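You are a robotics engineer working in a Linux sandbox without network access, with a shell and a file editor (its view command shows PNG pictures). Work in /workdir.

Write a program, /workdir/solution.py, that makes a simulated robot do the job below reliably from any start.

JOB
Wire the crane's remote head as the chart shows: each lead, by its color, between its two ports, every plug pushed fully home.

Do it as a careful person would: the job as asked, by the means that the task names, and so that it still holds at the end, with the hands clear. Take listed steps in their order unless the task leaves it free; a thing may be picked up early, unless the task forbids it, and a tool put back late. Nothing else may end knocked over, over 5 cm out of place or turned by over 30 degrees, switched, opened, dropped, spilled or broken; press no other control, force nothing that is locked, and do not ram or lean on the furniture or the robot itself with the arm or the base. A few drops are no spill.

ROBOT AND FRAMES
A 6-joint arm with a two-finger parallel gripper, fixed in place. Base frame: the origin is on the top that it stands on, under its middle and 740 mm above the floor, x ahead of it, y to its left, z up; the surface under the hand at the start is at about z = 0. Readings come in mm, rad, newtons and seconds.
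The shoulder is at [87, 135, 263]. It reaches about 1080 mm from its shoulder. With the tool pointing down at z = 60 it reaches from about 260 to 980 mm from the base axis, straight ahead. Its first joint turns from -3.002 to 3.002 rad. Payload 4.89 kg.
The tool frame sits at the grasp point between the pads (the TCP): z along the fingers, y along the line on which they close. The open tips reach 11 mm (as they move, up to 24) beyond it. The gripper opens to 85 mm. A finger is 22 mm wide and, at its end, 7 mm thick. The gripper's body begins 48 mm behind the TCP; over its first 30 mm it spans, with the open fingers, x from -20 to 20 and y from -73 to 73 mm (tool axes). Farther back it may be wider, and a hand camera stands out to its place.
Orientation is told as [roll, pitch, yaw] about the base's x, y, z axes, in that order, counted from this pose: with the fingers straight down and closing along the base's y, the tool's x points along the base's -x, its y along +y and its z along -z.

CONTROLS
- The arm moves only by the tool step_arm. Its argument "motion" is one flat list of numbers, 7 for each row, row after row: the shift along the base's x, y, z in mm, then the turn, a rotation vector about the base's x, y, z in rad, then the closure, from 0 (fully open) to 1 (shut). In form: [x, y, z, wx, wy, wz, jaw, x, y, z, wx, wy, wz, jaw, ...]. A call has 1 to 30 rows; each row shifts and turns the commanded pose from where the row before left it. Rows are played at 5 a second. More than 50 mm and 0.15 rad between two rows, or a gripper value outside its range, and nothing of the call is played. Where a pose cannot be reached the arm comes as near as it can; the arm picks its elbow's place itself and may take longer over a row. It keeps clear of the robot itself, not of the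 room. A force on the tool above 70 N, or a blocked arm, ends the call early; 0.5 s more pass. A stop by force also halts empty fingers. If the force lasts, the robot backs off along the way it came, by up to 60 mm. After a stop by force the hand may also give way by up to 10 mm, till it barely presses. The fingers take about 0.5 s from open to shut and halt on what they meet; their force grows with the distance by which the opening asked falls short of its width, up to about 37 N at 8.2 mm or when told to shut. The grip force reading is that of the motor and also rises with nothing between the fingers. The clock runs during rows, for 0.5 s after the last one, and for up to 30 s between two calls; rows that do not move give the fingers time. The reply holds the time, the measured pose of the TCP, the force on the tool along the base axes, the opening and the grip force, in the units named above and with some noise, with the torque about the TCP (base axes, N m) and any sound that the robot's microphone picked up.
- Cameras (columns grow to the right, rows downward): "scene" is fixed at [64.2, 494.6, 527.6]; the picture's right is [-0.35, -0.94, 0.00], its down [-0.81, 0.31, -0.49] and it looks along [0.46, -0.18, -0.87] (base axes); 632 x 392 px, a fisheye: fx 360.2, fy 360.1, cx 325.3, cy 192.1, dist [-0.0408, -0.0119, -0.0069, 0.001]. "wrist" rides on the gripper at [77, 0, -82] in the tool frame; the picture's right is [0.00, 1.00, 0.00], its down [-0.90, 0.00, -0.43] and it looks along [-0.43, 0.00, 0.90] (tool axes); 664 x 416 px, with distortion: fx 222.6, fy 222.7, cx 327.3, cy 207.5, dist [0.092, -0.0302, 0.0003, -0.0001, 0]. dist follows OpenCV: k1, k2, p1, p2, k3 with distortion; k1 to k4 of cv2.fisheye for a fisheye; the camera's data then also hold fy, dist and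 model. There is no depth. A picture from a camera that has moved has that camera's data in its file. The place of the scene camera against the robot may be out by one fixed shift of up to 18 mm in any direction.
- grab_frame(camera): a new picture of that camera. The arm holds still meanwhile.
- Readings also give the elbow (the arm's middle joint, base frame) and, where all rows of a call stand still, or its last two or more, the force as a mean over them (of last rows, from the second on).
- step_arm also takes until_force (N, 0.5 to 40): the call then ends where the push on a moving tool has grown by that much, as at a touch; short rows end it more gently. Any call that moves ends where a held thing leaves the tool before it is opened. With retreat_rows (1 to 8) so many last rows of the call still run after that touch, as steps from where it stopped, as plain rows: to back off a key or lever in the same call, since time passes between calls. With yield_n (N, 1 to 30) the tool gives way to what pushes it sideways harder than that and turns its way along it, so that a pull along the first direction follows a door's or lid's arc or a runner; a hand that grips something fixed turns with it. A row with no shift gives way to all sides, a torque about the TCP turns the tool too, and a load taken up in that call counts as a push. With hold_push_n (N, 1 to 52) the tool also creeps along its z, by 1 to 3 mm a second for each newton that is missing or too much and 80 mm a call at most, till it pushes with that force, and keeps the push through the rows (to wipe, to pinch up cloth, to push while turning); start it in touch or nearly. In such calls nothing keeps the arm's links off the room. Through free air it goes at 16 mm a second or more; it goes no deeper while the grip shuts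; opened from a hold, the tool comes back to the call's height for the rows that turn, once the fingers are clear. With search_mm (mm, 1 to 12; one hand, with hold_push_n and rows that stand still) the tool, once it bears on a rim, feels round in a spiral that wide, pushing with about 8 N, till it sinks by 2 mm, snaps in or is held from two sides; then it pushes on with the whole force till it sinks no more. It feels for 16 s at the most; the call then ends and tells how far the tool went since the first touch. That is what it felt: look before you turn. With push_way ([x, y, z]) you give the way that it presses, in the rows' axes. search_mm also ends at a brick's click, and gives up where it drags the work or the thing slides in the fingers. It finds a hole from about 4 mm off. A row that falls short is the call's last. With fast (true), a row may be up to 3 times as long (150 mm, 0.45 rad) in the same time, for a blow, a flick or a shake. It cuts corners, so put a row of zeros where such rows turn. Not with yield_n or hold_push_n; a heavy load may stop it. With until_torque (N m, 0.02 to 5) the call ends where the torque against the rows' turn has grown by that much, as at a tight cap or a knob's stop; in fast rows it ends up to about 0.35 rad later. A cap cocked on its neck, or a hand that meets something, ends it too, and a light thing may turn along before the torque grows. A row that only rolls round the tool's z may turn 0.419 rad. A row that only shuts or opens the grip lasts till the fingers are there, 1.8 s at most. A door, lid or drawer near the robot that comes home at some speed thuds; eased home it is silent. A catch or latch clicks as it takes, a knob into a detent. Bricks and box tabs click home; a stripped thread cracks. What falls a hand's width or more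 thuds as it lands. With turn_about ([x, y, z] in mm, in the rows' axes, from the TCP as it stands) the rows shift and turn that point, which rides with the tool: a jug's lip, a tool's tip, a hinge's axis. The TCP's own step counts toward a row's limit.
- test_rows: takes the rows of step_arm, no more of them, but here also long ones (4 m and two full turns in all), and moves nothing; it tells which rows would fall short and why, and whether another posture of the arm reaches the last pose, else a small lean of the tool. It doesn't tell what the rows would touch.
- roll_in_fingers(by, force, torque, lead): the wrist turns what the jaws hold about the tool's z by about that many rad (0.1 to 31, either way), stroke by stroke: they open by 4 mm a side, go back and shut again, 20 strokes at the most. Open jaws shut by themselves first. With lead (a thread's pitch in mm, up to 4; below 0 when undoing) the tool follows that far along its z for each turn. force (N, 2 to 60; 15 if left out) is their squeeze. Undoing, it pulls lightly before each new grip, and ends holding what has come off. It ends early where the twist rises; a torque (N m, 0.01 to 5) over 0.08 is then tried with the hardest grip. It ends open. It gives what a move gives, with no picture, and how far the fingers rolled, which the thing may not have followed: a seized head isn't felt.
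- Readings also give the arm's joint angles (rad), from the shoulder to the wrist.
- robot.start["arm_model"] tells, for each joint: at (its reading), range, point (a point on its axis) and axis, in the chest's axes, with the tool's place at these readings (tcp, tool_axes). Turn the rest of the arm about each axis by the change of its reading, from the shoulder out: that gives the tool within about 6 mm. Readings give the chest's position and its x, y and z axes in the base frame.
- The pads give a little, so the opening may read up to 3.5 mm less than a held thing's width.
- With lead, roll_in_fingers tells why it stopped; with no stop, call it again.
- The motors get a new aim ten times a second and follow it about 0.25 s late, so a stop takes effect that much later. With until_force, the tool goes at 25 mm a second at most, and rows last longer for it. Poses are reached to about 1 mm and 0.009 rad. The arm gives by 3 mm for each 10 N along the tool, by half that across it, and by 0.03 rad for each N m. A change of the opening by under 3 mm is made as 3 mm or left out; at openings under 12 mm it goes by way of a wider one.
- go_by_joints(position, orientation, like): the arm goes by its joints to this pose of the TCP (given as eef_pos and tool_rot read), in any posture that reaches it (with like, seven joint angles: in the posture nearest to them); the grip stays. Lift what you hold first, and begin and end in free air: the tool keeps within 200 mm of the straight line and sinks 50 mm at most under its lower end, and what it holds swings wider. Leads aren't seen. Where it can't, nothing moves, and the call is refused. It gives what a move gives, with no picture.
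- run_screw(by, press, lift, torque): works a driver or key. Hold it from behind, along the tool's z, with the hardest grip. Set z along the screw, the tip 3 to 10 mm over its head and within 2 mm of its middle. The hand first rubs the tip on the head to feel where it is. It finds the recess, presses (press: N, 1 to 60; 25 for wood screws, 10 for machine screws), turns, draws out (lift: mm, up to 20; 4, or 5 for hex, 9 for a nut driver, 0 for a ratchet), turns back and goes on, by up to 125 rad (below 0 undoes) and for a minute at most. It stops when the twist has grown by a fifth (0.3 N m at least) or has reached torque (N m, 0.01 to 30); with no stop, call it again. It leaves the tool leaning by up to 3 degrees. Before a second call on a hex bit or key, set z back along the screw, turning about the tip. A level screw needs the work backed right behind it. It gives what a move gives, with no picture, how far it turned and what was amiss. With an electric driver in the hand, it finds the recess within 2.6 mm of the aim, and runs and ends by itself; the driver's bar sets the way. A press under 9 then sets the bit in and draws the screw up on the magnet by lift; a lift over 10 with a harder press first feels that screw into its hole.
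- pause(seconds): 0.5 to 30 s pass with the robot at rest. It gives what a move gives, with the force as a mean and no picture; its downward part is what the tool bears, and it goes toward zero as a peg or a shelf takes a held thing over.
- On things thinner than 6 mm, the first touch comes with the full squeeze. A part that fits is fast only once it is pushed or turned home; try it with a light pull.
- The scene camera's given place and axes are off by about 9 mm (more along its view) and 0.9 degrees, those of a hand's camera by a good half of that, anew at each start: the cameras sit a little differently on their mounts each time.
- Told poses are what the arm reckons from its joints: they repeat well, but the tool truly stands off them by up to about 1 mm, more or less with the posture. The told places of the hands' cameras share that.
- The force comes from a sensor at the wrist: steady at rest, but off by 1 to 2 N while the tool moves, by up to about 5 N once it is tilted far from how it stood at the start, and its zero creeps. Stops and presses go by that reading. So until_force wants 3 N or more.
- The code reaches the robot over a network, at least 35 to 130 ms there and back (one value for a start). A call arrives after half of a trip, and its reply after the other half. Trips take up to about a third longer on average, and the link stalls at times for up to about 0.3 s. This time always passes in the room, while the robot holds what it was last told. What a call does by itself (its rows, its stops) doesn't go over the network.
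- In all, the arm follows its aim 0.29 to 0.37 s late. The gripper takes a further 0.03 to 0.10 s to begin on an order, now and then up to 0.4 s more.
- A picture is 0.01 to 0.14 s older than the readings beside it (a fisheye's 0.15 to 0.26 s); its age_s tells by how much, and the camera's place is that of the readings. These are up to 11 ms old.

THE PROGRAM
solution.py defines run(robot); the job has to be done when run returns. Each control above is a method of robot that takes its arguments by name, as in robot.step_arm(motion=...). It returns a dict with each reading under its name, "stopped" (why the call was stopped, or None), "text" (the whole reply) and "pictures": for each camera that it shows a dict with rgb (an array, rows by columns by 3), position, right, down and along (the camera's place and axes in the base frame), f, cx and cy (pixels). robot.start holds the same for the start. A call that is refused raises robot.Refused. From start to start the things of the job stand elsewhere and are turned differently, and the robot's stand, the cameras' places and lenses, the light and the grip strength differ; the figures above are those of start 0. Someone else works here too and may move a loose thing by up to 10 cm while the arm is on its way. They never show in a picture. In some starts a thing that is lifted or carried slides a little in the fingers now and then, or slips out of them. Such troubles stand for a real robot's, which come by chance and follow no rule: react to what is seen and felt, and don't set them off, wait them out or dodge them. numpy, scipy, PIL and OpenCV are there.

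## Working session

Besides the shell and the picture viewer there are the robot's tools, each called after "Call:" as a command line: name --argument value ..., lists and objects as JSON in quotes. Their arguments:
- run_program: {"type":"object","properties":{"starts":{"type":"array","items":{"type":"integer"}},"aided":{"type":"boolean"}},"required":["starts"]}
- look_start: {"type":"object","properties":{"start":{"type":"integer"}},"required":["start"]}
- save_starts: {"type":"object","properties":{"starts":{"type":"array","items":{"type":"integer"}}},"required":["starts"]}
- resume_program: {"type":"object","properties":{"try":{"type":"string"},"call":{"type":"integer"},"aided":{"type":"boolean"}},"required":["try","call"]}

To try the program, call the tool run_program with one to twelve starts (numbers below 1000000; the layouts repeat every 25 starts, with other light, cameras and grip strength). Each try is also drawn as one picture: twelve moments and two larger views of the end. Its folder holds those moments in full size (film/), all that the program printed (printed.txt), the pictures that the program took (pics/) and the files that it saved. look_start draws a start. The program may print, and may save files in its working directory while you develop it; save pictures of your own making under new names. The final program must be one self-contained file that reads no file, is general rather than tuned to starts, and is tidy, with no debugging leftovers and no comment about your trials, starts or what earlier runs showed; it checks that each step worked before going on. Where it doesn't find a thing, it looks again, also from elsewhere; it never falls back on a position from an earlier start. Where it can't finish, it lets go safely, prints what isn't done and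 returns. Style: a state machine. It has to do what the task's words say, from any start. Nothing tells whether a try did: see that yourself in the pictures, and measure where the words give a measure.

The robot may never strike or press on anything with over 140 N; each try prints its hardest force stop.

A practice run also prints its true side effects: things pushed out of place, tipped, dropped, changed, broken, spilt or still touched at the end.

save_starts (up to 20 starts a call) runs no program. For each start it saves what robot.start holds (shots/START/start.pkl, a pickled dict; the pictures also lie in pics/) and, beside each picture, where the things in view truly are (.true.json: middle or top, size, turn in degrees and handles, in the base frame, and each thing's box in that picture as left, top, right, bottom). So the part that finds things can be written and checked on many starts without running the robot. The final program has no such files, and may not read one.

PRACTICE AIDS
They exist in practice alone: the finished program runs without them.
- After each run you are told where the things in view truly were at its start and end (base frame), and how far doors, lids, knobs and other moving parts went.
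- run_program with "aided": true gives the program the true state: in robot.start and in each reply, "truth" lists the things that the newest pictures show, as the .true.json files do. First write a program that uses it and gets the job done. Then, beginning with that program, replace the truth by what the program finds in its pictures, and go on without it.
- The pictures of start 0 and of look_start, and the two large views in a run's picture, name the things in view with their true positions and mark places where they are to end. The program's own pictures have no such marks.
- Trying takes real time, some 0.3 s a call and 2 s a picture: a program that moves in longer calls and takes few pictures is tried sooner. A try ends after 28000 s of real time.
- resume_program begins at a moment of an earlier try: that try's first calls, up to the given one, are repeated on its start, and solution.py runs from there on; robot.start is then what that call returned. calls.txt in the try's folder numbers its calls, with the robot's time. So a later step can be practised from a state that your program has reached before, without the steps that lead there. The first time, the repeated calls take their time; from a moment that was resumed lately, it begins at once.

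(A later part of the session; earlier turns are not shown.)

```bash
cd /workdir && sed -n 1,620p solution.py
```

```text
"""Wires the crane's remote head: four leads, eight plugs, each pushed home in its port.

Lengths are in mm and angles in rad. The rig frame has its origin on the table under the middle
of the controller's front, u along the row of devices toward the battery, v out of the fronts.
"""
from collections import Counter
from dataclasses import dataclass, replace
from enum import Enum, auto
from functools import cache
from itertools import product

import cv2
import numpy as np
from scipy.ndimage import distance_transform_edt
from scipy.optimize import least_squares
from scipy.spatial.transform import Rotation

UP = np.array([0.0, 0.0, 1.0])
TOOL_DOWN = np.diag([-1.0, 1.0, -1.0])
FULL_OPENING = 85.0
SHOULDER = np.array([60.0, 0.0, 263.0])
UPPER_ARM, FOREARM, WRIST_OFFSET = 425.0, 392.0, 134.0
CAMERA_PLACE = np.array([77.0, 0.0, -82.0])
CAMERA_AXES = np.array([[0.0, -0.9026, -0.4305], [1.0, 0.0, 0.0], [0.0, -0.4305, 0.9026]])


def wrap(angle):
    return (angle + np.pi) % (2 * np.pi) - np.pi


def heading(angle):
    return np.array([np.cos(angle), np.sin(angle), 0.0])


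def turned(yaw, lean=0.0, roll=0.0):
    """Axes whose x points along yaw, raised by lean, and rolled about itself."""
    return Rotation.from_euler("ZYX", [yaw, -lean, roll]).as_matrix()


def ramp(value, low, high):
    return np.clip((value - low) / (high - low), 0.0, 1.0)


def finger_reach(opening):
    """How far the fingertips stand beyond the TCP."""
    return np.interp(opening, [0, 20, 40, 60, 75, 85], [24.0, 23.9, 22.6, 19.5, 15.2, 11.0])


# ---------------------------------------------------------------- camera


class View:
    """A wrist picture with the camera's pose, reckoned from the tool and the mount's error."""

    def __init__(self, picture, tcp, opening, mount):
        self.rgb = picture["rgb"]
        self.tcp = np.array(tcp, float)
        self.opening = opening
        self.mount = mount
        told = np.array([picture["right"], picture["down"], picture["along"]]).T
        self.tool = Rotation.from_matrix(told @ CAMERA_AXES.T).as_matrix()
        self.focal = np.array([picture["f"], picture["fy"]])
        self.middle = np.array([picture["cx"], picture["cy"]])
        self.dist = np.array(picture["dist"], float)

    @property
    def place(self):
        return self.tcp + self.tool @ (CAMERA_PLACE + self.mount[:3])

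    @property
    def camera_axes(self):
        return CAMERA_AXES @ cv2.Rodrigues(self.mount[3:])[0]

    def project_tool(self, points):
        """Pixels of points in the tool frame; those outside the lens's field go to (-99, -99)."""
        local = (points - CAMERA_PLACE - self.mount[:3]) @ self.camera_axes
        depth = np.maximum(local[..., 2], 1e-3)
        x, y = local[..., 0] / depth, local[..., 1] / depth
        square = x * x + y * y
        k1, k2, p1, p2, k3 = self.dist
        gain = 1 + square * (k1 + square * (k2 + square * k3))
        pixels = np.stack([x * gain + 2 * p1 * x * y + p2 * (square + 2 * x * x),
                           y * gain + 2 * p2 * x * y + p1 * (square + 2 * y * y)], -1)
        return np.where((square < 3.0)[..., None], pixels * self.focal + self.middle, -99.0)

    def project(self, points):
        return self.project_tool((points - self.tcp) @ self.tool)

    def rays(self, pixels):
        """Directions in the base frame of a grid of pixels."""
        lens = np.array([[self.focal[0], 0, self.middle[0]], [0, self.focal[1], self.middle[1]], [0, 0, 1]])
        flat = cv2.undistortPoints(np.float64(pixels).reshape(-1, 1, 2), lens, self.dist).reshape(pixels.shape)
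        return np.concatenate([flat, np.ones_like(flat[..., :1])], -1) @ (self.tool @ self.camera_axes).T

    def clear(self):
        """1 where the picture shows the room, 0 where the gripper may be in the way."""
        mask = np.ones(self.rgb.shape[:2], np.float32)
        outline = np.array([[-5, -6], [22, -6], [38, 10], [66, 48], [104, 56], [170, 84], [340, 165], [340, 250],
                            [self.opening / 2.5 - 14, 250], [-6, 55]])
        for side in (-1, 1):
            tip = self.project_tool(np.array([11, side * self.opening / 2, finger_reach(self.opening)]))
            cv2.fillPoly(mask, [np.int32(tip + outline * [side, 1])], 0)
        mask[-40:] = 0
        return mask


def sample(image, pixels, border=0.0):
    """The image's values at a row or a grid of pixels, interpolated."""
    grid = np.float32(pixels).reshape(-1, pixels.shape[-2], 2)
    values = cv2.remap(image, grid, None, cv2.INTER_LINEAR, borderValue=(border,) * 3)
    return values.reshape(pixels.shape[:-1] + image.shape[2:])


# ---------------------------------------------------------------- arm


class Arm:
    """Moves the tool by place and (yaw, lean, roll), with the yaw counted without wrapping."""

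    def __init__(self, robot):
        self.robot = robot
        self.reading = robot.start
        self.mount = np.zeros(6)
        self.closure = 1 - self.opening / FULL_OPENING
        self.aim = self.place
        self.aim_axes = self.axes
        self.angles = self.measured_angles()
        self.heard = set()  # a plug snaps as it goes home and pops as it comes out

    @property
    def place(self):
        return np.array(self.reading["eef_pos"], float)

    @property
    def axes(self):
        return Rotation.from_euler("xyz", self.reading["tool_rot"]).as_matrix()

    @property
    def opening(self):
        return self.reading["grip_width"]

    @property
    def force(self):
        return np.array(self.reading["contact_force"], float)

    def measured_angles(self):
        first, *_, last = self.reading["joint angles"]
        yaw, dip, roll = Rotation.from_matrix(self.axes).as_euler("ZYX")
        return np.array([first - last + wrap(yaw - first + last), -dip, roll])

    @staticmethod
    def free_yaw(place):
        """The yaw at which the last joint is in the middle of its range, with the tool at place."""
        x, y, _ = place - SHOULDER
        return np.arctan2(y, x) - np.arcsin(min(1.0, WRIST_OFFSET / np.hypot(x, y)))

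    @staticmethod
    def yaw_near(yaw, place):
        middle = Arm.free_yaw(place)
        return middle + wrap(yaw - middle)

    def motion(self, rows):
        return np.c_[rows, np.full(len(rows), np.clip(self.closure, 0, 1))].ravel().tolist()

    def play(self, rows, **options):
        """Plays rows of shift and turn, and keeps track of the commanded pose; False if they were cut short."""
        rows = np.array(rows, float).reshape(-1, 6)
        self.reading = self.robot.step_arm(motion=self.motion(rows), **options)
        self.heard.update(filter(self.tells, ("snap", "pop")))
        begin = self.aim
        for row in rows:
            self.aim = self.aim + row[:3]
            self.aim_axes = Rotation.from_rotvec(row[3:]).as_matrix() @ self.aim_axes
        stopped = self.reading["stopped"] or "out of reach" * self.tells("out of reach")
        way = self.aim - begin
        if "row's line" in stopped and way.any():
            self.aim = begin + way * np.dot(self.place - begin, way) / np.dot(way, way)
        lag = self.place - self.aim
        twist = Rotation.from_matrix(self.axes @ self.aim_axes.T).as_rotvec()
        share = 0.0
        if way.any() and np.linalg.norm(self.force) < 3:
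            share = 0.25 if np.linalg.norm(lag) < 4 else 1.0
        if stopped and ("row's line" not in stopped or np.linalg.norm(lag) > 3 or rows[:, 3:].any()):
            share = 1.0
        self.aim = self.aim + share * lag
        self.aim_axes = Rotation.from_rotvec(share * twist).as_matrix() @ self.aim_axes
        return not stopped

    def tells(self, words):
        return words in self.reading["text"]

    @staticmethod
    def waypoints(start, goal, step, turn):
        """Poses (place and angles in one row) that lead evenly from start to goal."""
        way = goal - start
        count = int(max(np.linalg.norm(way[:3]) / step, np.abs(way[3:]).sum() / turn)) + 1
        return np.linspace(start, goal, count + 1)[1:]

    def rows_through(self, poses, most_turn):
        rows, at, axes = [], self.aim, self.aim_axes
        for pose in poses:
            spin = Rotation.from_matrix(turned(*pose[3:]) @ axes.T).as_rotvec()
            spin *= min(1.0, most_turn / max(np.linalg.norm(spin), 1e-9))
            rows.append(np.r_[pose[:3] - at, spin])
            at, axes = pose[:3], Rotation.from_rotvec(spin).as_matrix() @ axes
        return rows

    def reaches(self, *poses):
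        """Whether the arm could go through these pairs of place and angles."""
        stops = [np.r_[self.aim, self.angles]] + [np.concatenate(pose) for pose in poses]
        poses = np.concatenate([self.waypoints(start, goal, 400, 0.7) for start, goal in zip(stops, stops[1:])])
        return "fall short" not in self.robot.test_rows(motion=self.motion(self.rows_through(poses, 1.0)))["text"]

    def move(self, place, angles=None, step=40.0, turn=0.13, **options):
        """Goes straight to a pose; False if the move was cut short.

        A long turn that heeds the force is made in parts, since the sensor's zero shifts with it.
        """
        angles = self.angles if angles is None else np.pad(np.float64(angles), (0, 3 - len(angles)))
        poses = self.waypoints(np.r_[self.aim, self.angles], np.r_[place, angles], step, turn)
        count = 6 if "until_force" in options and np.abs(angles - self.angles).sum() > 0.8 else 28
        for done in range(0, len(poses), count):
            if not self.play(self.rows_through(poses[done:done + count], 0.149) + [np.zeros(6)], **options):
                self.angles = self.measured_angles()
                return False
        self.angles = angles
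        return True

    def shift(self, offset, **options):
        return self.move(self.aim + offset, **options)

    def set_opening(self, opening):
        self.closure = 1 - opening / FULL_OPENING
        self.play(np.zeros((2, 6)))

    def look(self):
        picture = self.robot.grab_frame(camera="wrist")["pictures"]["wrist"]
        return View(picture, self.place, self.opening, self.mount)


# ---------------------------------------------------------------- the row of devices

DEVICE_TOP = 76.0
DEVICE_DEPTH = 118.0
SCREW_TABS = np.array([165.0, 0.0, -215.0, -390.0])


@dataclass
class Rig:
    origin: np.ndarray
    angle: float

    def point(self, u, v, z=0.0):
        u, v, z = (np.asarray(a, float)[..., None] for a in np.broadcast_arrays(u, v, z))
        return self.origin + u * heading(self.angle) + v * heading(self.angle + np.pi / 2) + z * UP

    def local(self, points):
        return (points - self.origin) @ turned(self.angle)

    @property
    def inward(self):
        """The yaw of a plug that points into a port."""
        return self.angle - np.pi / 2


def tints(rgb):
    """How red, green, blue and yellow each pixel is, whatever its brightness."""
    red, green, blue = cv2.split(cv2.GaussianBlur(np.float32(rgb), (0, 0), 0.6))
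    total = red + green + blue + 20
    return {"red": (red - np.maximum(green, blue)) / total,
            "green": (green - np.maximum(red, blue)) / total,
            "blue": (blue - (2 * red + green) / 3) / total,
            "yellow": (np.minimum(red, green) - blue) / total}


def find_rig(views):
    """Finds the footprints of the red battery and the blue controller; gives the rig and how well it fits."""
    cell, reach = 5.0, 50
    x, y = np.meshgrid(np.arange(-400, 1150, cell), np.arange(-1150, 1150, cell))
    grid = np.stack([x, y, np.zeros_like(x)], -1)
    layers = {"red": [], "blue": []}
    for view in views:
        tint, clear = tints(view.rgb), view.clear()
        foot, top = (view.project(grid + height * UP) for height in (6, DEVICE_TOP - 4))
        for name, levels in (("red", (0.08, 0.14)), ("blue", (0.015, 0.05))):
            coloured = ramp(tint[name], *levels) * clear
            table = ramp(tint["yellow"], 0.04, 0.08) * clear * (1 - coloured)
            layers[name].append(sample(coloured, top) * (1 - sample(table, foot)))
    agreed = {name: np.sort(layer, 0)[-2] for name, layer in layers.items()}
    offsets = np.stack(np.meshgrid(*[np.arange(-reach, reach + 1) * cell] * 2), -1)
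    best = (0.0, None)
    for angle in np.radians(np.arange(-180, 180, 4)):
        u, v = np.moveaxis(offsets @ turned(angle)[:2, :2], -1, 0)
        scores = []
        for name, middle, half in (("red", 140, 42), ("blue", -25, 89)):
            outside = np.maximum(np.abs(u - middle) - half, np.abs(v) - DEVICE_DEPTH / 2)
            top, rim = outside < 0, (outside >= 0) & (outside < 35)
            kernel = np.float32(top / top.sum() - rim / rim.sum())
            scores.append(cv2.filter2D(agreed[name], -1, kernel, borderType=cv2.BORDER_CONSTANT))
        score = np.minimum(*scores) + 0.5 * np.maximum(*scores) * (np.minimum(*scores) > 0.1)
        at = np.unravel_index(score.argmax(), score.shape)
        if score[at] > best[0]:
            origin = Rig(grid[at], angle).point(-25, DEVICE_DEPTH / 2)
            best = (score[at], Rig(origin, angle))
    return best[1], best[0]


# ---------------------------------------------------------------- ports

PORT_HEIGHT = 40.0
FACE_CELL = 0.5
LABEL_RISE = 21.3
LABELS = {"OUT": (34.8, 12.2, -0.25), "POWER": (52.4, 10.4, 0.1), "PAN": (33.4, 12.2, 0.25),
          "TILT": (34.8, 12.2, -0.2), "VIDEO": (51.0, 12.2, 0.4)}  # width, height, offset along u
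RIMS = {"red": (7.5, 7.5), "green": (13.5, 10.0), "blue": (13.5, 10.0), "white": (16.0, 6.5)}


@dataclass(frozen=True)
class Port:
    device: str
    label: str
    colour: str
    u: float

    def __str__(self):
        return f"{self.device} {self.label}"


# The chart: the colour of the lead that each port takes.
PORTS = [Port("battery", "OUT", "red", 165), Port("controller", "POWER", "red", 60),
         Port("controller", "PAN", "green", 0), Port("controller", "TILT", "blue", -60),
         Port("head", "PAN", "green", -155), Port("head", "TILT", "blue", -215),
         Port("head", "VIDEO", "white", -275), Port("monitor", "VIDEO", "white", -390)]


def face_grid(margin=0.0):
    """Offsets (u, z) from a port's middle that cover it and its label, as seen from the front."""
    return np.meshgrid(np.arange(29 + margin, -29.1 - margin, -FACE_CELL),
                       np.arange(31 + margin, -10.1 - margin, -FACE_CELL))


def fine_detail(image):
    return cv2.GaussianBlur(image, (0, 0), 0.8) - cv2.GaussianBlur(image, (0, 0), 6)


@cache
def port_pattern(port):
    """What a port looks like: a bright rim round a dark hole, under its white label."""
    u, z = face_grid()
    word = np.zeros((200, 700), np.uint8)
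    cv2.putText(word, port.label, (30, 150), cv2.FONT_HERSHEY_SIMPLEX, 4, 255, 17, cv2.LINE_AA)
    left, top, width, height = cv2.boundingRect(word)
    wide, high, offset = LABELS[port.label]
    pixels = np.stack([left + width * (0.5 - (u - offset) / wide),
                       top + height * (0.5 - (z - LABEL_RISE) / high)], -1)
    half = np.array(RIMS[port.colour]) / 2
    edge = np.hypot(u, z) - half[0] if port.colour == "red" else np.maximum(abs(u) - half[0], abs(z) - half[1])
    hole = 1.2 * np.exp(-(edge / 0.7) ** 2) - 0.6 * (edge < -0.5)
    return fine_detail(np.float32(sample(word, pixels) / 255 + hole))


def sight_ports(view, rig, margin):
    """Where the ports show in a view, within margin of where the rig has them: [(port, pixel)]."""
    brightness, clear = np.log(np.float32(view.rgb[..., 1]) + 12), view.clear()
    sightings = []
    for port in PORTS:
        sight = rig.local(view.place) - [port.u, 0, PORT_HEIGHT]
        u, z = face_grid()
        cover = sample(clear, view.project(rig.point(port.u + u[::8, ::8], 0, PORT_HEIGHT + z[::8, ::8])))
        if cover.mean() < 0.97 or sight[1] / np.dot(sight, sight) < 0.0017:
            continue
        u, z = face_grid(margin)
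        patch = sample(brightness, view.project(rig.point(port.u + u, 0, PORT_HEIGHT + z)), 4.0)
        scores = cv2.matchTemplate(fine_detail(patch), port_pattern(port), cv2.TM_CCOEFF_NORMED)
        row, column = np.unravel_index(scores[1:-1, 1:-1].argmax(), np.array(scores.shape) - 2)
        near = scores[row:row + 3, column:column + 3]
        if near[1, 1] == near.max() and near[1, 1] > 0.4:
            peak = [at + 1 + (line[0] - line[2]) / (2 * (line[0] - 2 * line[1] + line[2]) - 1e-9)
                    for at, line in ((column, near[1]), (row, near[:, 1]))]
            du, dz = margin - FACE_CELL * np.array(peak)
            sightings.append((port, view.project(rig.point(port.u + du, 0, PORT_HEIGHT + dz))))
    return sightings


def fit_rig(views, rig, mount, margin):
    """Fits the rig's pose and the camera's mount (changed in place) to the ports in the views.

    Gives the rig and the ports whose sightings agree with it, one entry for each sighting.
    """
    sightings = [(view, sight_ports(view, rig, margin)) for view in views]
    sightings = [(view, seen) for view, seen in sightings if seen]
    if not sightings:
        return rig, []
    spread = np.array([4.0, 4.0, 4.0, 0.008, 0.008, 0.008])

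    def misses(values):
        mount[:] = values[4:]
        trial = Rig(values[:3], values[3])
        return np.concatenate([view.project(trial.point([port.u for port, _ in seen], 0, PORT_HEIGHT))
                               - [pixel for _, pixel in seen] for view, seen in sightings])

    def residuals(values):
        return np.r_[misses(values).ravel(), 0.3 * values[4:] / spread, 0.3 * values[2] / 3]

    values = np.r_[rig.origin, rig.angle, mount]
    for scale in (margin / 2, margin / 8, 0.4):
        values = least_squares(residuals, values, loss="cauchy", f_scale=max(scale, 0.4),
                               x_scale=np.r_[4, 4, 4, 0.01, spread]).x
    ports = [port for _, seen in sightings for port, _ in seen]
    return Rig(values[:3], values[3]), [port for port, miss in zip(ports, misses(values)) if np.hypot(*miss) < 1.2]


# ---------------------------------------------------------------- plugs and leads in pictures

COLOURS = ("red", "green", "blue", "white")
BODY_LENGTH = 32.0
BODIES = {"red": (13.0, 13.0), "green": (15.0, 14.0), "blue": (15.0, 14.0), "white": (21.0, 13.0)}
NOSES = {"red": (10.0, 5.5, 5.5), "green": (13.0, 11.7, 8.0), "blue": (13.0, 11.7, 8.0), "white": (9.0, 14.0, 4.5)}


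@dataclass(frozen=True, eq=False)
class Plug:
    """A plug by the middle of its body; the x of its axes points along the nose."""
    colour: str
    centre: np.ndarray
    yaw: float
    pitch: float = 0.0
    on_side: bool = False
    match: float = 0.0

    @property
    def axes(self):
        return turned(self.yaw, self.pitch)

    @property
    def section(self):
        """Width and height as it lies."""
        return BODIES[self.colour][::-1 if self.on_side else 1]

    def flat(self):
        """The same plug, taken to lie on its broad face."""
        return replace(self, on_side=False, centre=np.r_[self.centre[:2], BODIES[self.colour][1] / 2])

    def outlines(self):
        """Corner points of the body, the sleeve, the start of the cable and the nose."""
        rear = -BODY_LENGTH / 2
        nose, *nose_section = NOSES[self.colour]
        nose_section = nose_section[::-1 if self.on_side else 1]
        parts = [prism(rear, -rear, *np.subtract(self.section, 0.8)), cone(rear, 4.2, rear - 11, 2.8),
                 cone(rear - 11, 2.3, rear - 22, 2.3), prism(-rear, nose - rear, *nose_section)]
        axes = self.axes
        return [self.centre + part @ axes.T for part in parts]


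class Stretch(Plug):
    """A short, straight piece of a lead's cable."""
    section = (4.0, 4.0)


@cache
def prism(back, front, width, height):
    return np.array([[x, y * width / 2, z * height / 2] for x in (back, front) for y in (-1, 1) for z in (-1, 1)])


@cache
def cone(back, back_radius, front, front_radius):
    return np.array([[x, radius * np.cos(turn), radius * np.sin(turn)] for turn in np.arange(6) * np.pi / 3
                     for x, radius in ((back, back_radius), (front, front_radius))])


def depth_inside(corners, pixels):
    """How far each pixel lies inside the hull of the corners; below 0 outside."""
    hull = corners[cv2.convexHull(np.float32(corners), returnPoints=False).ravel()]
    edges = np.roll(hull, -1, 0) - hull
    normals = edges[:, ::-1] * [-1, 1] / (np.hypot(*edges.T)[:, None] + 1e-9)
    return (normals @ pixels.T - (normals * hull).sum(1)[:, None]).min(0)


def surroundings(image, mask):
    """The median of the masked pixels round each pixel of an 8-bit image."""
    nearest = distance_transform_edt(~mask[::4, ::4], return_distances=False, return_indices=True)
    return cv2.resize(np.float32(cv2.medianBlur(image[::4, ::4][tuple(nearest)], 25)), mask.shape[::-1])


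def blueness(red, blue):
    return (blue - red) / (blue + red + 60)


def least_blueness(green, table_red, table_green, table_blue):
    """Where blue begins; in the shade, white is lit by the sky, but it stays brighter than the table."""
    skylit = (blueness(table_red, table_blue) + 0.2) * ramp(green / (table_green + 1), 1.05, 1.25)
    return np.maximum(np.float32(np.interp(green, [115, 150], [0.10, 0.03])), skylit)


def outshines(blue, table_blue):
    """1 where a pixel is pure white and the table round it, though it may glare, is not."""
    headroom = np.maximum(254 - table_blue, 1)
    return ramp((blue - table_blue) / headroom, 0.7, 0.95) * ramp(headroom, 8, 16)


class Survey:
    """A view sorted by how strongly each pixel has each lead's colour; metal counts as white."""

    def __init__(self, view, rig):
        self.view = view
        self.table = self.table_mask(rig)
        ground = cv2.split(surroundings(view.rgb, self.table > 0.9))
        red, green, blue = cv2.split(cv2.GaussianBlur(np.float32(view.rgb), (0, 0), 0.6))
        yellow = np.float32(np.interp(green, [100, 200], [1.8, 0.55])) * np.maximum(green - blue, 0)
        strengths = {"red": ((red - green - yellow) / np.minimum(red + green + 40, 300) - 0.025) / 0.08,
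                     "green": ((green - np.maximum(red, blue)) / (red + green + 40) - 0.02) / 0.08,
                     "blue": (blueness(red, blue) - least_blueness(green, *ground)) / 0.07 * ramp(blue - green, -4, 4)}
        vivid = ramp(np.maximum.reduce(list(strengths.values())), 0, 1)
        pale = np.maximum(self.paleness(green, blue, vivid), 0.2 * outshines(blue, ground[2]))
        fringe = cv2.dilate(ramp(strengths["blue"], 0, 1), np.ones((3, 3)))
        strengths["white"] = np.minimum((pale - 0.04) / 0.12, 1.6) * (1 - np.maximum(vivid, fringe))
        strengths["blue"] = np.maximum(strengths["blue"], fringe * ramp(pale, 0.1, 0.4))
        self.strengths = {colour: np.float16(strength) for colour, strength in strengths.items()}
        self.bare = self.table * (1 - np.maximum.reduce([self.map(colour) for colour in COLOURS]))

    def map(self, colour, at=...):
        """How surely each pixel, or each of those given, has a colour."""
        return ramp(np.float32(self.strengths[colour][at]), 0, 1)

    def table_mask(self, rig):
        """1 where the view shows the table in front of the devices, or what lies on it."""
        height, width = self.view.rgb.shape[:2]
        rays = self.view.rays(np.stack(np.mgrid[:height:4, :width:4][::-1], -1) + 1.5) @ turned(rig.angle)
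        eye = rig.local(self.view.place)
        u, v, _ = np.moveaxis(eye + rays * (eye[2] / np.maximum(-rays[..., 2:], 1e-3)), -1, 0)
        nearest = 3 + max(0.0, -eye[1]) * DEVICE_TOP / max(eye[2] - DEVICE_TOP, 1.0)
        on_tab = (v < 27) & (np.abs(u[..., None] - SCREW_TABS).min(-1) < 14)
        ahead = (v > nearest) & (v < 520) & (u > -600) & (u < 380) & ~on_tab
        return cv2.resize(np.float32(ahead), (width, height)) * self.view.clear()

    def paleness(self, green, blue, vivid):
        """How much less yellow a pixel is than the table, be that in the sun or in the shade."""
        pale = (blue + 4) / (green + 4)
        bare = (self.table > 0.9) & (cv2.dilate(vivid, np.ones((5, 5))) < 0.3)
        levels = np.geomspace(12, 256, 9)
        bands = [pale[bare & (pale < 1.0) & (green >= low) & (green < high)] for low, high in zip(levels, levels[1:])]
        known = [(level, np.median(band)) for level, band in zip(1.2 * levels, bands) if len(band) > 200]
        pale = pale - np.float32(np.interp(green, *zip(*known or [(0, 0.75)])))
        return pale - (surroundings(np.uint8(np.clip(128 + 250 * pale, 0, 255)), bare) - 128) / 250

    def scale(self, point):
        """Pixels for each mm at a point."""
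        return self.view.focal[0] / np.linalg.norm(point - self.view.place)

    def shows(self, plug):
        """The share of a plug's corners that nothing of the robot or the devices hides."""
        return sample(self.table, self.view.project(np.concatenate(plug.outlines()[::3]))).mean()

    def blobs(self, colour, rig):
        """Places where the colour is too thick for a cable."""
        cell = 1.5
        u, v, _ = rig.local(self.view.place)
        grid = rig.point(*np.meshgrid(u + np.arange(-330, 330, cell), np.arange(max(v - 260, 0), v + 260, cell)), 8)
        flat = sample(self.map(colour) * self.table, self.view.project(grid))
        disc = cv2.getStructuringElement(cv2.MORPH_ELLIPSE, (9, 9))
        thick = cv2.filter2D(flat, -1, disc / disc.sum())
        thick = np.uint8(thick > np.maximum(0.5, 0.75 * cv2.dilate(flat, disc)))
        count, _, stats, middles = cv2.connectedComponentsWithStats(thick)
        return [grid[round(middles[i, 1]), round(middles[i, 0])] for i in range(1, count) if 12 < stats[i, 4] < 900]


class Patch:
    """The pixels of a survey round a plug, to hold that plug's silhouette against."""

    def __init__(self, survey, plug, margin, any_yaw=False):
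        self.view = survey.view
        scale = survey.scale(plug.centre)
        stride = max(1, round(scale * (1.5 if any_yaw else 0.8)))
        corners = np.concatenate(plug.outlines()[:2] + plug.outlines()[3:])
        if any_yaw:
            corners = plug.centre + np.array([30 * heading(turn) for turn in np.arange(8) * np.pi / 4])
        corners = self.view.project(corners)
        low = np.clip(corners.min(0) - margin * scale, 0, None).astype(int)
        high = np.minimum(corners.max(0) + margin * scale + 1, survey.table.shape[::-1]).astype(int)
        pixels = np.mgrid[low[0]:max(high[0], low[0]):stride, low[1]:max(high[1], low[1]):stride].reshape(2, -1).T
        self.pixels = pixels[depth_inside(corners, pixels) > -margin * scale]
        at = self.pixels[:, 1], self.pixels[:, 0]
        strength = np.float32(survey.strengths[plug.colour][at])
        core = np.hypot(*(self.pixels - self.view.project(plug.centre)).T) < 7 * scale
        level = max(0.5, np.percentile(np.r_[0, strength[core]], 60))
        self.own = ramp(strength, max(0, 0.2 * level - 0.3), 0.6 * level)
        metal = (survey.map("white", at) + survey.map("blue", at)) * (plug.colour != "white")
        self.solid = np.minimum(1, self.own + metal)
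        others = sum(survey.map(colour, at) for colour in COLOURS if colour not in (plug.colour, "white"))
        self.weight = np.tile(survey.table[at] * stride / scale, 2)
        self.unhidden = np.tile(np.clip(1 - others, 0.25, 1), 2)

    def compare(self, plug):
        """What is expected and what is seen, of the plug's own colour and of it together with metal."""
        *coloured, nose = [ramp(depth_inside(self.view.project(part), self.pixels), -1.3, 1.3)
                           for part in plug.outlines()]
        coloured = np.maximum.reduce(coloured)
        tinted = nose * self.own * (plug.colour in ("white", "blue"))
        expected = np.r_[np.maximum(coloured, tinted), np.maximum(coloured, nose)]
        return expected * self.weight, np.r_[self.own, self.solid] * self.weight


def overlap(patches, plug):
    expected, seen = np.concatenate([patch.compare(plug) for patch in patches], 1)
    return np.minimum(expected, seen).sum() / (np.maximum(expected, seen).sum() + 1e-6)


def refine(plug, surveys, free):
    """Fits a plug's silhouette to the surveys; free says how far (x, y, z, yaw, pitch) may stray."""
    free, level = np.array(free, float), plug.section[1] / 2
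    for margin in (6.0, 3.5):
        patches, first = [Patch(survey, plug, margin) for survey in surveys], plug

        def moved(values):
            *shift, turn, tilt = values * free
            return replace(first, centre=first.centre + shift, yaw=first.yaw + turn, pitch=first.pitch + tilt)

        def residuals(values):
            trial = moved(values)
            resting = [(trial.centre[2] - level) / free[2], trial.pitch / free[4]] if free[2] else [0, 0]
```

```bash
cd /workdir && sed -n 620,1180p solution.py
```

```text
            resting = [(trial.centre[2] - level) / free[2], trial.pitch / free[4]] if free[2] else [0, 0]
            return np.concatenate([np.subtract(*patch.compare(trial)) * patch.unhidden for patch in patches]
                                  + [values * 0.1, resting])

        values = np.zeros(5)
        for _ in range(5):
            misses = residuals(values)
            slopes = np.array([(residuals(values + 0.03 * step) - misses) / 0.03 if free @ step else 0 * misses
                               for step in np.eye(5)])
            change = -np.linalg.solve(slopes @ slopes.T + 0.5 * np.eye(5), slopes @ misses)
            values += 1.3 * change
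            if np.abs(change).max() < 0.02:
                break
        plug = moved(values)
    return replace(plug, match=overlap([Patch(survey, plug, 3.5) for survey in surveys], plug))


def best_surveys(plug, surveys, count):
    """The surveys that show a plug best."""
    rated = [(survey.scale(plug.centre) * survey.shows(plug) ** 3, survey) for survey in surveys]
    rated.sort(key=lambda pair: -pair[0])
    return [survey for rating, survey in rated[:count] if rating > max(0.3, 0.6 * rated[0][0])]


def plug_at(colour, point, surveys):
    """The plug that best explains a blob of its colour, or None."""
    guess = Plug(colour, np.r_[point[:2], BODIES[colour][1] / 2], 0.0)
    surveys = best_surveys(guess, surveys, 2)
    if not surveys:
        return None
    patches = [Patch(surveys[0], guess, 2.0, any_yaw=True)]
    yaw = max(np.arange(12) * np.pi / 12,
              key=lambda yaw: sum(overlap(patches, replace(guess, yaw=yaw + half)) for half in (0, np.pi)))
    trials = [replace(guess, yaw=yaw + half, on_side=on_side, centre=np.r_[point[:2], BODIES[colour][1 - on_side] / 2])
              for half in (0, np.pi) for on_side in {False, colour == "white"}]
    return max((refine(trial, surveys, (4, 4, 0, 0.15, 0)) for trial in trials), key=lambda plug: plug.match)


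def find_plugs(colour, surveys, rig):
    """All that may be a plug of this colour lying on the table, the surest first."""
    points, plugs = [], []
    for survey in surveys:
        for point in survey.blobs(colour, rig):
            if all(np.linalg.norm(point - other) > 9 for other in points):
                points.append(point)
    found = [plug for point in points if (plug := plug_at(colour, point, surveys))
             and rig.local(np.concatenate(plug.outlines()[::3]))[:, 1].min() > -3]
    for plug in sorted(found, key=lambda plug: -plug.match):
        if all(np.linalg.norm(plug.centre - other.centre) > 12 for other in plugs):
            plugs.append(plug)
    return plugs


def posed(plug, surveys):
    """The plug with its height and pitch from several views, or flat on the table if that fits as well."""
    free = refine(plug, surveys, (2, 2, 3, 0.05, 0.15))
    return free if free.match > plug.match + 0.025 or abs(free.pitch) > np.radians(4) else plug


def find_stretches(colour, surveys, rig, near):
    """Stretches of cable round a point, on the table or over it, that all views agree on."""
    u, v, _ = rig.local(near)
    u, v = np.meshgrid(u + np.arange(-170, 170, 1.5), np.arange(max(v - 170, 10), v + 170, 1.5))
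    stretches = []
    for height in np.arange(2, 46, 4):
        grid = rig.point(u, v, height)
        shown, seen = np.moveaxis([[sample(layer, survey.view.project(grid)) > 0.4
                                    for layer in (survey.table, survey.map(colour))] for survey in surveys], 1, 0)
        points = grid[((shown & seen).sum(0) >= 3) & ~(shown & ~seen).any(0)]
        for point in points[::3]:
            close = points[np.linalg.norm(points - point, axis=1) < 12]
            if len(close) < 15 or any(np.linalg.norm((point - other.centre)[:2]) < 10 for other in stretches):
                continue
            spread, ways = np.linalg.eigh(np.cov(close[:, :2].T))
            if spread[0] < 4 and spread[1] > 25:
                stretches.append(Stretch(colour, close.mean(0), np.arctan2(ways[1, 1], ways[0, 1])))
    return stretches


def starts_on_top(plug, survey):
    """Whether a cable, followed from its plug, passes over another lead before it passes under one.

    None if the cable is lost from sight before that is known.
    """
    own = survey.map(plug.colour)
    others = np.maximum.reduce([survey.map(colour) for colour in COLOURS if colour != plug.colour])
    turns = np.array([kink + bend * np.arange(12)
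                      for kink, bend in product(np.linspace(-0.3, 0.3, 13), np.linspace(-0.08, 0.08, 5))])
    point, yaw = np.r_[plug.centre[:2], 5] - 28 * heading(plug.yaw), plug.yaw + np.pi
    flanks, lost = [], 0
    for _ in range(110):
        ways = np.stack([np.cos(yaw + turns), np.sin(yaw + turns), 0 * turns], -1)
        arcs, aside = point + 1.5 * np.cumsum(ways, 1), np.cross(UP, ways)
        fits = sum(sample(own, survey.view.project(arcs + side * aside)) for side in (-1.5, 0, 1.5)).sum(1)
        best = np.argmax(fits - 2 * np.abs(turns).mean(1))
        point, yaw = arcs[best, 1], yaw + turns[best, 1]
        pixels = survey.view.project(point + np.outer([-7, 7, -1, 0, 1], aside[best, 1]))
        other = sample(others, pixels) > 0.5
        lost = lost + 1 if sample(own, pixels[2:]).max() < 0.3 else 0
        if lost > 6:
            return None
        if other[2:].all():
            return False
        if len(flanks) > 1 and np.any(flanks[-11:-1], 0).all():
            return True
        flanks.append(other[:2])
    return False


# ---------------------------------------------------------------- the hand among the things

# Boxes round the row, the head's camera, the screen, the joystick and the chart: u, half width, front v, top.
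FIXTURES = [(-110, 330, 0, DEVICE_TOP), (-220, 80, -35, 190), (-390, 80, -80, 190), (0, 25, -62, 140),
            (-110, 240, -140, 120), (-110, 240, -200, 240), (-110, 240, -260, 380)]
LINK_RADIUS = 52.0
WRIST_RANGE = 2.85
FINGER_WIDTH, FINGER_THICKNESS = 22.0, 7.5
# Ways to hold a plug: with the camera ahead of it or not, the hand's lean, and what speaks against it.
HOLDS = [(False, 0, 0), (False, 20, 15), (True, -33, 20), (True, -18, 30), (True, 0, 35)]
ROLLS = (0, -7, 7, -13, 13, -19, 19)


@cache
def hand_hull(opening):
    """Points on the outside of the hand and its camera, with x ahead and z up the tool."""
    tip, gap = -finger_reach(opening), opening / 2
    knuckle = np.interp(opening, [0, 40, 85], [63, 68, 74])
    outline = np.array([[11, gap + 7.5, tip], [11, gap + 10, tip + 20], [20, gap + 31, tip + 42],
                        [20, knuckle, 66], [20, knuckle, 90]])
    edge = np.concatenate([np.linspace(low, high, 6) for low, high in zip(outline, outline[1:])])
    fingers = [edge * [x, y, 1] for x in (-1, 0, 1) for y in (-1, 1)]
    body = [radius * heading(turn) + height * UP for turn in np.arange(12) * np.pi / 6
            for radius, height in ((42, 70), (42, 150), (55, 160), (55, 250))]
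    camera = prism(-105, -55, 50, 40) + 97 * UP
    return np.concatenate(fingers + [body, camera])


def arm_joints(place, axes):
    """The shoulder, the three joints of the wrist and the elbow's axis, with the tool at this pose."""
    last = place + 242 * axes[:, 2]
    left = heading(Arm.free_yaw(last) + np.pi / 2)
    link = np.cross(left, axes[:, 2])
    middle = last - 100 * link / np.linalg.norm(link)
    return SHOULDER + 7 * left, middle - 127 * left, middle, last, left


def arm_spine(place, axes):
    """Points along the forearm and the wrist."""
    shoulder, first, middle, last, left = arm_joints(place, axes)
    span = np.linalg.norm(first - shoulder)
    way = (first - shoulder) / span
    along = (UPPER_ARM ** 2 - FOREARM ** 2 + span ** 2) / (2 * span)
    elbow = shoulder + along * way + np.sqrt(max(0, UPPER_ARM ** 2 - along ** 2)) * np.cross(way, left)
    return np.concatenate([np.linspace(elbow, first, 10), np.linspace(first - 15 * left, middle, 5), [last]])


def overreach(place, angles):
    """How far a pose lies beyond the arm's easy reach."""
    shoulder, first, *_ = arm_joints(place, turned(*angles))
    return max(0.0, np.linalg.norm(first - shoulder) - (UPPER_ARM + FOREARM - 25))


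def within_reach(place, angles):
    """The place, drawn toward the shoulder at its height as far as the arm needs it."""
    way = (SHOULDER - place) * [1, 1, 0]
    return place + 1.25 * overreach(place, angles) * way / np.linalg.norm(way)


def clearance(rig, place, angles, opening, seated=()):
    """The least distance of hand and arm from the devices and the seated plugs, and of the arm from the table."""
    boxes = FIXTURES + [(port.u, 11, 48, PORT_HEIGHT + 8) for port in seated]
    middle, half, front, top = np.array(boxes).T[..., None]

    def beyond(points):
        u, v, z = rig.local(points).T
        return np.array([abs(u - middle) - half, v - front, z - top])

    axes = turned(*angles)
    spine = arm_spine(place, axes)
    return min(beyond(place + hand_hull(round(opening)) @ axes.T).max(0).min(),
               min(np.linalg.norm(np.maximum(beyond(spine), 0), axis=0).min(), spine[:, 2].min()) - LINK_RADIUS)


def finger_drop(axes, opening):
    """How far the lowest corner of the fingertips lies under their middle."""
    return np.abs(axes[2, :2]) @ [FINGER_WIDTH / 2, opening / 2 + FINGER_THICKNESS]


def clutter(points, surveys):
    """How surely something lies at each point: it is free if any view shows bare table behind it."""
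    return 1 - np.max([sample(survey.bare, survey.view.project(points)) for survey in surveys], 0)


def covered(points, surveys):
    """How surely something lies on the table at each point, or no view shows it."""
    shown, bare = np.moveaxis([[sample(layer, survey.view.project(points)) for layer in (survey.table, survey.bare)]
                               for survey in surveys], 1, 0)
    return np.maximum((shown - bare).max(0), 1 - shown.max(0))


def in_loop(rig, colour, point):
    """Whether a point lies where the loop of that lead will come to lie."""
    one, other = (port.u for port in PORTS if port.colour == colour)
    u, v, _ = rig.local(point)
    return np.hypot((u - (one + other) / 2) / (abs(one - other) / 2 + 45), max(0, v - 60) / 165) < 1


def in_bight(ends, point):
    """Whether a point lies within the bend of a lead whose plugs lie side by side."""
    if len(ends) < 2 or np.linalg.norm(ends[0].centre - ends[1].centre) > 80:
        return False
    yaw = ends[0].yaw + wrap(ends[1].yaw - ends[0].yaw) / 2
    ahead, beside, _ = (point - (ends[0].centre + ends[1].centre) / 2) @ turned(yaw)
    return -175 < ahead < 0 and abs(beside) < 52


def seated_plug(rig, port, gap=0.0):
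    return Plug(port.colour, rig.point(port.u, BODY_LENGTH / 2 + gap, PORT_HEIGHT), rig.inward)


@dataclass(frozen=True, eq=False)
class Hold:
    """How a plug sits between the fingers, and the hand's angles at which it is level and points as it lay."""
    offset: np.ndarray  # of its middle from the TCP, in the hand's axes
    yaw: float
    lean: float
    roll: float


@dataclass(frozen=True, eq=False)
class Grasp:
    """A way to take a plug, or a stretch of cable, by its sides from above."""
    plug: Plug
    yaw: float  # of the hand, counted without wrapping
    lean: float
    roll: float
    back: float  # of the fingertips' middle, behind the body's
    lift: float  # of the fingertips' lowest edge, over the table or what the plug lies on
    opening: float

    @property
    def angles(self):
        return np.array([self.yaw, self.lean, self.roll])

    @property
    def kind(self):
        return self.plug.colour, np.cos(self.yaw - self.plug.yaw) > 0, self.lean

    @property
    def tip(self):
        floor = max(0.0, self.plug.centre[2] - self.plug.section[1] / 2 - 3)
        height = floor + self.lift + finger_drop(turned(*self.angles), self.opening)
        return (self.plug.centre - self.back * heading(self.plug.yaw)) * [1, 1, 0] + height * UP

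    @property
    def place(self):
        return self.tip + finger_reach(self.plug.section[0]) * turned(*self.angles)[:, 2]

    @property
    def overlap(self):
        """How far the higher of the two pads reaches down the plug's side."""
        width, height = self.plug.section
        pad = self.tip[2] + width / 2 * abs(np.sin(self.roll)) - 8 * abs(np.sin(self.lean))
        return self.plug.centre[2] + height / 2 - pad

    def hold(self, place, axes):
        """The hold that results from closing the fingers at this pose; the pads centre the plug but don't roll it."""
        level = turned(self.plug.yaw) @ self.plug.axes.T @ turned(*self.angles)
        yaw, dip, roll = Rotation.from_matrix(level).as_euler("ZYX")
        return Hold((self.plug.centre - place) @ axes * [1, 0, 1], self.yaw + wrap(yaw - self.yaw), -dip, roll)

    def fouling(self, surveys):
        """About how many cubic mm of other things the fingers would meet as they sink and close."""
        reach = np.arange(self.plug.section[0] / 2 + 3.5, self.opening / 2 + FINGER_THICKNESS + 2, 2)
        swept = np.stack(np.meshgrid(np.arange(-12, 13, 2), np.r_[-reach, reach], np.arange(1, 34, 2)), -1)
        points = self.tip + swept.reshape(-1, 3) @ turned(*self.angles).T
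        return 8 * ramp(clutter(points, surveys), 0.35, 0.75).sum()


def across(yaw, lean, roll):
    """The angles of a hand, leaning and rolled by so many degrees, whose fingers close square to yaw."""
    lean, roll = np.radians([lean, roll])
    return yaw - np.arctan(np.sin(lean) * np.tan(roll)), lean, roll


def plugging_grasps(plug, swing, port_place):
    """Grasps from which the wrist can swing the plug into its port, each with what speaks against it."""
    for reverse, lean, drawback in HOLDS:
        yaw = Arm.yaw_near(plug.yaw + swing + np.pi * reverse, port_place) - swing
        if abs(yaw - Arm.free_yaw(plug.centre)) > WRIST_RANGE:
            continue
        for roll, back, lift, play in product(ROLLS, (0, 4, -3, 8), (1.5, 5.5), (15, 9)):
            grasp = Grasp(plug, *across(yaw, lean, roll), 4 - abs(lean) / 9 + back, lift, plug.section[0] + play)
            if grasp.overlap > 2.5:
                yield grasp, drawback + 6 * abs(roll) + 5 * abs(back) + 40 * (lift > 2) + 25 * (play < 12)


def moving_grasps(plug):
    """Grasps that are good enough to move the plug aside, each with what speaks against it."""
    for half, lean, roll, back, lift, play in product((0.0, np.pi), (0, 25, -25), ROLLS, (2, -6, 10, -14, 18),
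                                                      (1.0, 5.5), (9, 15)):
        yaw = Arm.yaw_near(plug.yaw + half, plug.centre)
        grasp = Grasp(plug, *across(yaw, lean, roll), back, lift, plug.section[0] + play)
        if abs(grasp.yaw - Arm.free_yaw(plug.centre)) < WRIST_RANGE and grasp.overlap > 3.5:
            yield grasp, 3 * abs(roll) + 2 * abs(lean) + 5 * abs(back - 2) + 30 * (lift > 2) + 15 * (play < 12)


def cable_grasps(stretches, near):
    """Grasps on stretches of cable, each with what speaks against it."""
    for stretch, half in product(stretches, (0.0, np.pi)):
        grasp = Grasp(stretch, Arm.yaw_near(stretch.yaw + half, stretch.centre), 0.0, 0.0, 0.0, 0.3, 22.0)
        distance = np.linalg.norm((stretch.centre - near)[:2])
        if abs(grasp.yaw - Arm.free_yaw(stretch.centre)) < WRIST_RANGE and distance > 35:
            yield grasp, 3 * distance


# ---------------------------------------------------------------- the job

LOOKOUTS = [  # two rounds of place, yaw and lean
    [((520, 0, 520), 70, 0), ((520, 0, 520), 0, 10), ((520, 0, 520), -80, 25), ((450, -30, 520), -120, 25)],
    [((450, -450, 520), -100, 10), ((620, -200, 520), -40, 0), ((650, 300, 520), 0, 0), ((480, 420, 520), 30, 10)]]
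ROW_VIEWS = [(70, 140, 140, 0, 50), (-110, 140, 140, 0, 50), (-290, 140, 140, 0, 50)]  # u, v, z, turn and lean
PORT_VIEWS = [(-270, 70, 110, -35, 45), (-230, 70, 110, 40, 45), (-200, 130, 120, 85, 5), (-110, 45, 125, 0, 10),
              (-40, 130, 120, -85, 5), (10, 70, 110, -40, 45), (20, 70, 110, 35, 45)]
PLUG_VIEWS = [(30, 62, -15), (30, -62, -15), (-75, 0, 0)]  # ahead of the plug, beside it, and lean
LEAD_VIEWS = [(0, 0), (0, 70), (70, 30), (-70, 30)]  # u and v from its middle
MAIN_SPOTS = [(-290, 130), (-110, 150), (70, 130)]
MORE_SPOTS = [(-200, 300), (0, 300), (-430, 130), (210, 130), (-400, 300), (160, 300)]
ORDER = ("red", "white", "green", "blue")
MOST_TRIES, MOST_CLEARINGS, MOST_REGRASPS, MOST_TROUBLES = 20, 6, 3, 6
PLUGGING_FOULING, CABLE_FOULING, MOVING_FOULING = 160.0, 500.0, 1500.0  # the most, in cubic mm
SURE_MATCH, LEAST_MATCH = 0.68, 0.5
LEAST_RIG_SCORE = 0.25
CARRY_HEIGHT, HANGING_HEIGHT, LANE_LENGTH = 68.0, 400.0, 280.0
LEAD_SPAN, DRAWN_SPAN = 490.0, 340.0
SEATED_BLUR = 50.0  # seen from above, a seated plug passes for a loose one up to this far from it
BROAD_GRIP = 27.0  # N, on the broad white plug while it is pushed in
ASTRIDE_OPENING = 12.5
MOST_PULL, LIGHT_PULL = 6.0, 3.5  # N, on a lead while it is carried and to straighten it
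TIPPING_ROLL = np.radians(55)
GIVE = 2.7  # N for each mm that the arm and the pads give under a push
PUSH_DEPTH = 11.0  # the arm must be able to aim this far past the touch
SQUEEZE, SQUEEZE_TRAVEL = 4.5, 8.2  # N for each mm that the fingers are asked past a thing, up to that many mm


class State(Enum):
    FIND_DEVICES = auto()
    MEASURE_PORTS = auto()
    SURVEY = auto()
    CHOOSE = auto()
    INSPECT = auto()
    FIND_CABLE = auto()
    GRASP = auto()
    TIP = auto()
    PARK = auto()
    CARRY = auto()
    INSERT = auto()
    PUT_DOWN = auto()
    PUT_BACK = auto()
    CHECK_PORT = auto()
    PRESS_HOME = auto()
    CHECK_ALL = auto()
    RECOVER = auto()
    FINISH = auto()
    END = auto()


def among(plug, others):
    return any(other.colour == plug.colour and np.linalg.norm(plug.centre - other.centre) < 12 for other in others)


class Job:
    """The state machine: each state is the method of its name, which gives the next state."""

    def __init__(self, robot):
        self.arm = Arm(robot)
        self.rig = None
        self.seated = set()
        self.tries, self.misses = Counter(), Counter()
        self.overviews, self.surveys, self.close_ups, self.spots = [], [], [], []
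        self.found = {}  # what may be plugs, by colour and number of surveys
        self.mistaken, self.awkward = [], []  # what was no plug, and plugs that can't be plugged in as they lie
        self.snagged = set()  # leads that caught or stay twisted: they are taken at another place and lifted clear
        self.plug = self.port = None  # with no port, the plug is only moved aside
        self.seen = self.chosen = self.held = None
        self.overhead = False

    def step(self, state):
        try:
            return getattr(self, state.name.lower())()
        except (self.arm.robot.Refused, ValueError, cv2.error) as trouble:
            print(f"{state.name} failed: {trouble}")
            self.tries["troubles"] += 1
            return State.RECOVER if self.tries["troubles"] <= MOST_TROUBLES else State.END

    # ---- getting about

    @property
    def outward(self):
        return heading(self.rig.inward + np.pi)

    def travel(self, place, angles, **options):
        """Goes to a pose, by way of open air where the straight way comes near the devices; False if it can't."""
        arm, rig = self.arm, self.rig
        opening = max(arm.opening, FULL_OPENING * (1 - arm.closure))
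        ends = [np.r_[arm.aim, arm.angles], np.r_[place, np.pad(angles, (0, 3 - len(angles)))]]
        rooms = [clearance(rig, end[:3], end[3:], opening) for end in ends]
        if rooms[1] < min(-5, rooms[0]):
            return False
        for distance in (0, 60, 100, 140, 190, 260):
            vias = [end + np.r_[max(0, distance - rig.local(end[:3])[1]) * self.outward, 0, 0, 0] for end in ends]
            way = [ends[0], *vias, ends[1]]
            poses = np.concatenate([np.linspace(one, other, 12) for one, other in zip(way, way[1:])])
            if all(clearance(rig, pose[:3], pose[3:], opening) > min(8.5, *rooms) - 0.5 for pose in poses):
                break
        return all(arm.move(goal[:3], goal[3:], **options) for before, goal in zip(way, way[1:])
                   if np.abs(goal - before).max() > 1e-6)

    def survey_from(self, eye, yaw, lean):
        """Takes a picture from as near that place as the hand can safely go."""
        angles = (self.arm.yaw_near(yaw, eye) if abs(yaw - self.arm.free_yaw(eye)) > WRIST_RANGE else yaw, lean)
        place = within_reach(eye - turned(*angles) @ TOOL_DOWN @ CAMERA_PLACE, angles)
        place[2] = max(place[2], 70)
        self.arm.closure = 0.0
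        for _ in range(80):
            if clearance(self.rig, place, angles, FULL_OPENING) > 10:
                break
            place = place + 3 * self.outward + 3 * UP * (place[2] < DEVICE_TOP + 25)
        self.travel(place, angles)
        return Survey(self.arm.look(), self.rig)

    def survey_over(self, u, v, height=260):
        eye = self.rig.point(u, v, height)
        return self.survey_from(eye, self.arm.yaw_near(self.rig.inward + np.pi, eye), np.radians(-15))

    def survey_round(self, point, yaw):
        self.close_ups = [self.survey_from(point + turned(yaw) @ [ahead, side, 160], yaw, np.radians(lean))
                          for ahead, side, lean in PLUG_VIEWS]

    def rise(self, height=110.0):
        if self.arm.place[2] < height - 2:
            self.arm.shift((height - self.arm.place[2]) * UP, step=20)

    # ---- the devices

    def find_devices(self):
        """Looks round from high up, then makes sure of the row from in front of it."""
        arm = self.arm
        self.rig = None
        self.tries["devices"] += 1
        if self.tries["devices"] > 4:
            return State.FINISH
        self.rise(520)
        for place, yaw, lean in LOOKOUTS[1 - self.tries["devices"] % 2]:
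            arm.move(place, np.radians([yaw, lean]))
            self.overviews.append(arm.look())
        rig, score = find_rig(self.overviews[-8:])
        for _ in range(3):
            if score < LEAST_RIG_SCORE:
                break
            views = []
            for place in (rig.point(-160, 220, 480), rig.point(20, 200, 460)):
                angles = (arm.yaw_near(rig.inward, place), np.radians(15))
                arm.move(within_reach(place, angles), angles)
                views.append(arm.look())
            guess, (rig, score) = rig, find_rig(views)
            if score > LEAST_RIG_SCORE and np.linalg.norm(rig.origin - guess.origin) < 80:
                self.rig = rig
                return State.MEASURE_PORTS
        return State.FIND_DEVICES

    def measure_ports(self):
        arm, views = self.arm, []
        for poses, margins in ((ROW_VIEWS, (40, 12)), (PORT_VIEWS, (10, 4))):
            for u, v, z, turn, lean in poses:
                place = self.rig.point(u, v, z)
                arm.move(place, (arm.yaw_near(self.rig.inward, place) + np.radians(turn), np.radians(lean)))
                views.append(arm.look())
            for margin in margins:
                self.rig, seen = fit_rig(views, self.rig, arm.mount, margin)
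            if len(set(seen)) < 5:
                arm.mount[:] = 0
                arm.move(arm.aim + 100 * self.outward, (arm.angles[0], 0.0))
                return State.FIND_DEVICES
        return State.SURVEY

    def is_seated(self, port, survey):
        found = refine(seated_plug(self.rig, port), [survey], (3, 3, 0, 0.05, 0))
        u, v, _ = self.rig.local(found.centre)
        return found.match > LEAST_MATCH and abs(u - port.u) < 6 and -10 < v - BODY_LENGTH / 2 < 5

    def looks_seated(self, port):
        """Looks down along the front at the port, a little from the side."""
        return self.is_seated(port, self.survey_over(port.u + 70 * np.sign(-110 - port.u), 25, 200))

    def check_port(self):
        if self.looks_seated(self.port) or self.feels_home(self.port):
            self.seated.add(self.port)
        return State.SURVEY

    def check_all(self):
        """Looks at each port that was filled, and feels for any plug that doesn't show in it."""
        self.arm.heard.discard("pop")
        self.seated = {port for port in PORTS
                       if port in self.seated and (self.looks_seated(port) or self.feels_home(port))}
        return State.SURVEY if self.unfinished() else State.FINISH

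    # ---- choosing a plug

    def open_ports(self, colour):
        return [port for port in PORTS if port.colour == colour and port not in self.seated]

    def anchors(self, colour):
        return [seated_plug(self.rig, port).centre for port in self.seated if port.colour == colour]

    def unfinished(self):
        return [colour for colour in ORDER if self.open_ports(colour) and self.tries[colour] < MOST_TRIES]

    def loose_plugs(self, colour, least=LEAST_MATCH):
        """The lead's plugs that lie on the table, the one nearest to the row first."""
        key = colour, len(self.surveys)
        if key not in self.found:
            self.found[key] = find_plugs(colour, self.surveys, self.rig)
        plugs = [plug for plug in self.found[key] if plug.match > least and not among(plug, self.mistaken)
                 and all(SEATED_BLUR < np.linalg.norm(plug.centre - anchor) < LEAD_SPAN
                         for anchor in self.anchors(colour))]
        return sorted(plugs[:len(self.open_ports(colour))], key=lambda plug: self.rig.local(plug.centre)[1])

    def mates(self, plug):
        """The plug at the lead's other end, if it is loose and seen."""
        return [other for other in self.loose_plugs(plug.colour) if not among(other, [plug])]

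    def in_way_of(self, colour):
        """The loose plugs of other leads that lie in this lead's bend, or where its loop will come to lie."""
        return [plug for other in self.unfinished() if other != colour for plug in self.loose_plugs(other)
                if in_loop(self.rig, colour, plug.centre) or in_bight(self.loose_plugs(colour), plug.centre)]

    def survey(self):
        if "pop" in self.arm.heard:
            return State.CHECK_ALL
        if not self.unfinished():
            return State.PRESS_HOME
        u = self.rig.local(self.arm.place)[0]
        self.surveys = [self.survey_over(*spot) for spot in (MAIN_SPOTS if u < -110 else MAIN_SPOTS[::-1])]
        self.found, self.spots, self.awkward = {}, list(MORE_SPOTS), []
        return State.CHOOSE

    def search(self, colour):
        """Looks from more and more places, until the lead's loose plugs are found; gives those not awkward."""
        ports = self.open_ports(colour)
        self.spots.sort(key=lambda spot: -abs(spot[0] - ports[0].u))
        while len(self.loose_plugs(colour, SURE_MATCH)) < len(ports) and self.spots:
            self.surveys.append(self.survey_over(*self.spots.pop()))
        return [plug for plug in self.loose_plugs(colour) if not among(plug, self.awkward)]

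    def choose(self):
        """Picks the next plug. A lead once begun is finished, as two half-plugged leads wind round each other."""
        begun = [colour for colour in self.unfinished() if self.anchors(colour)]
        colours = sorted(begun or self.unfinished(), key=lambda colour: len(self.in_way_of(colour)))
        self.port, self.overhead = None, False
        for colour in colours:
```

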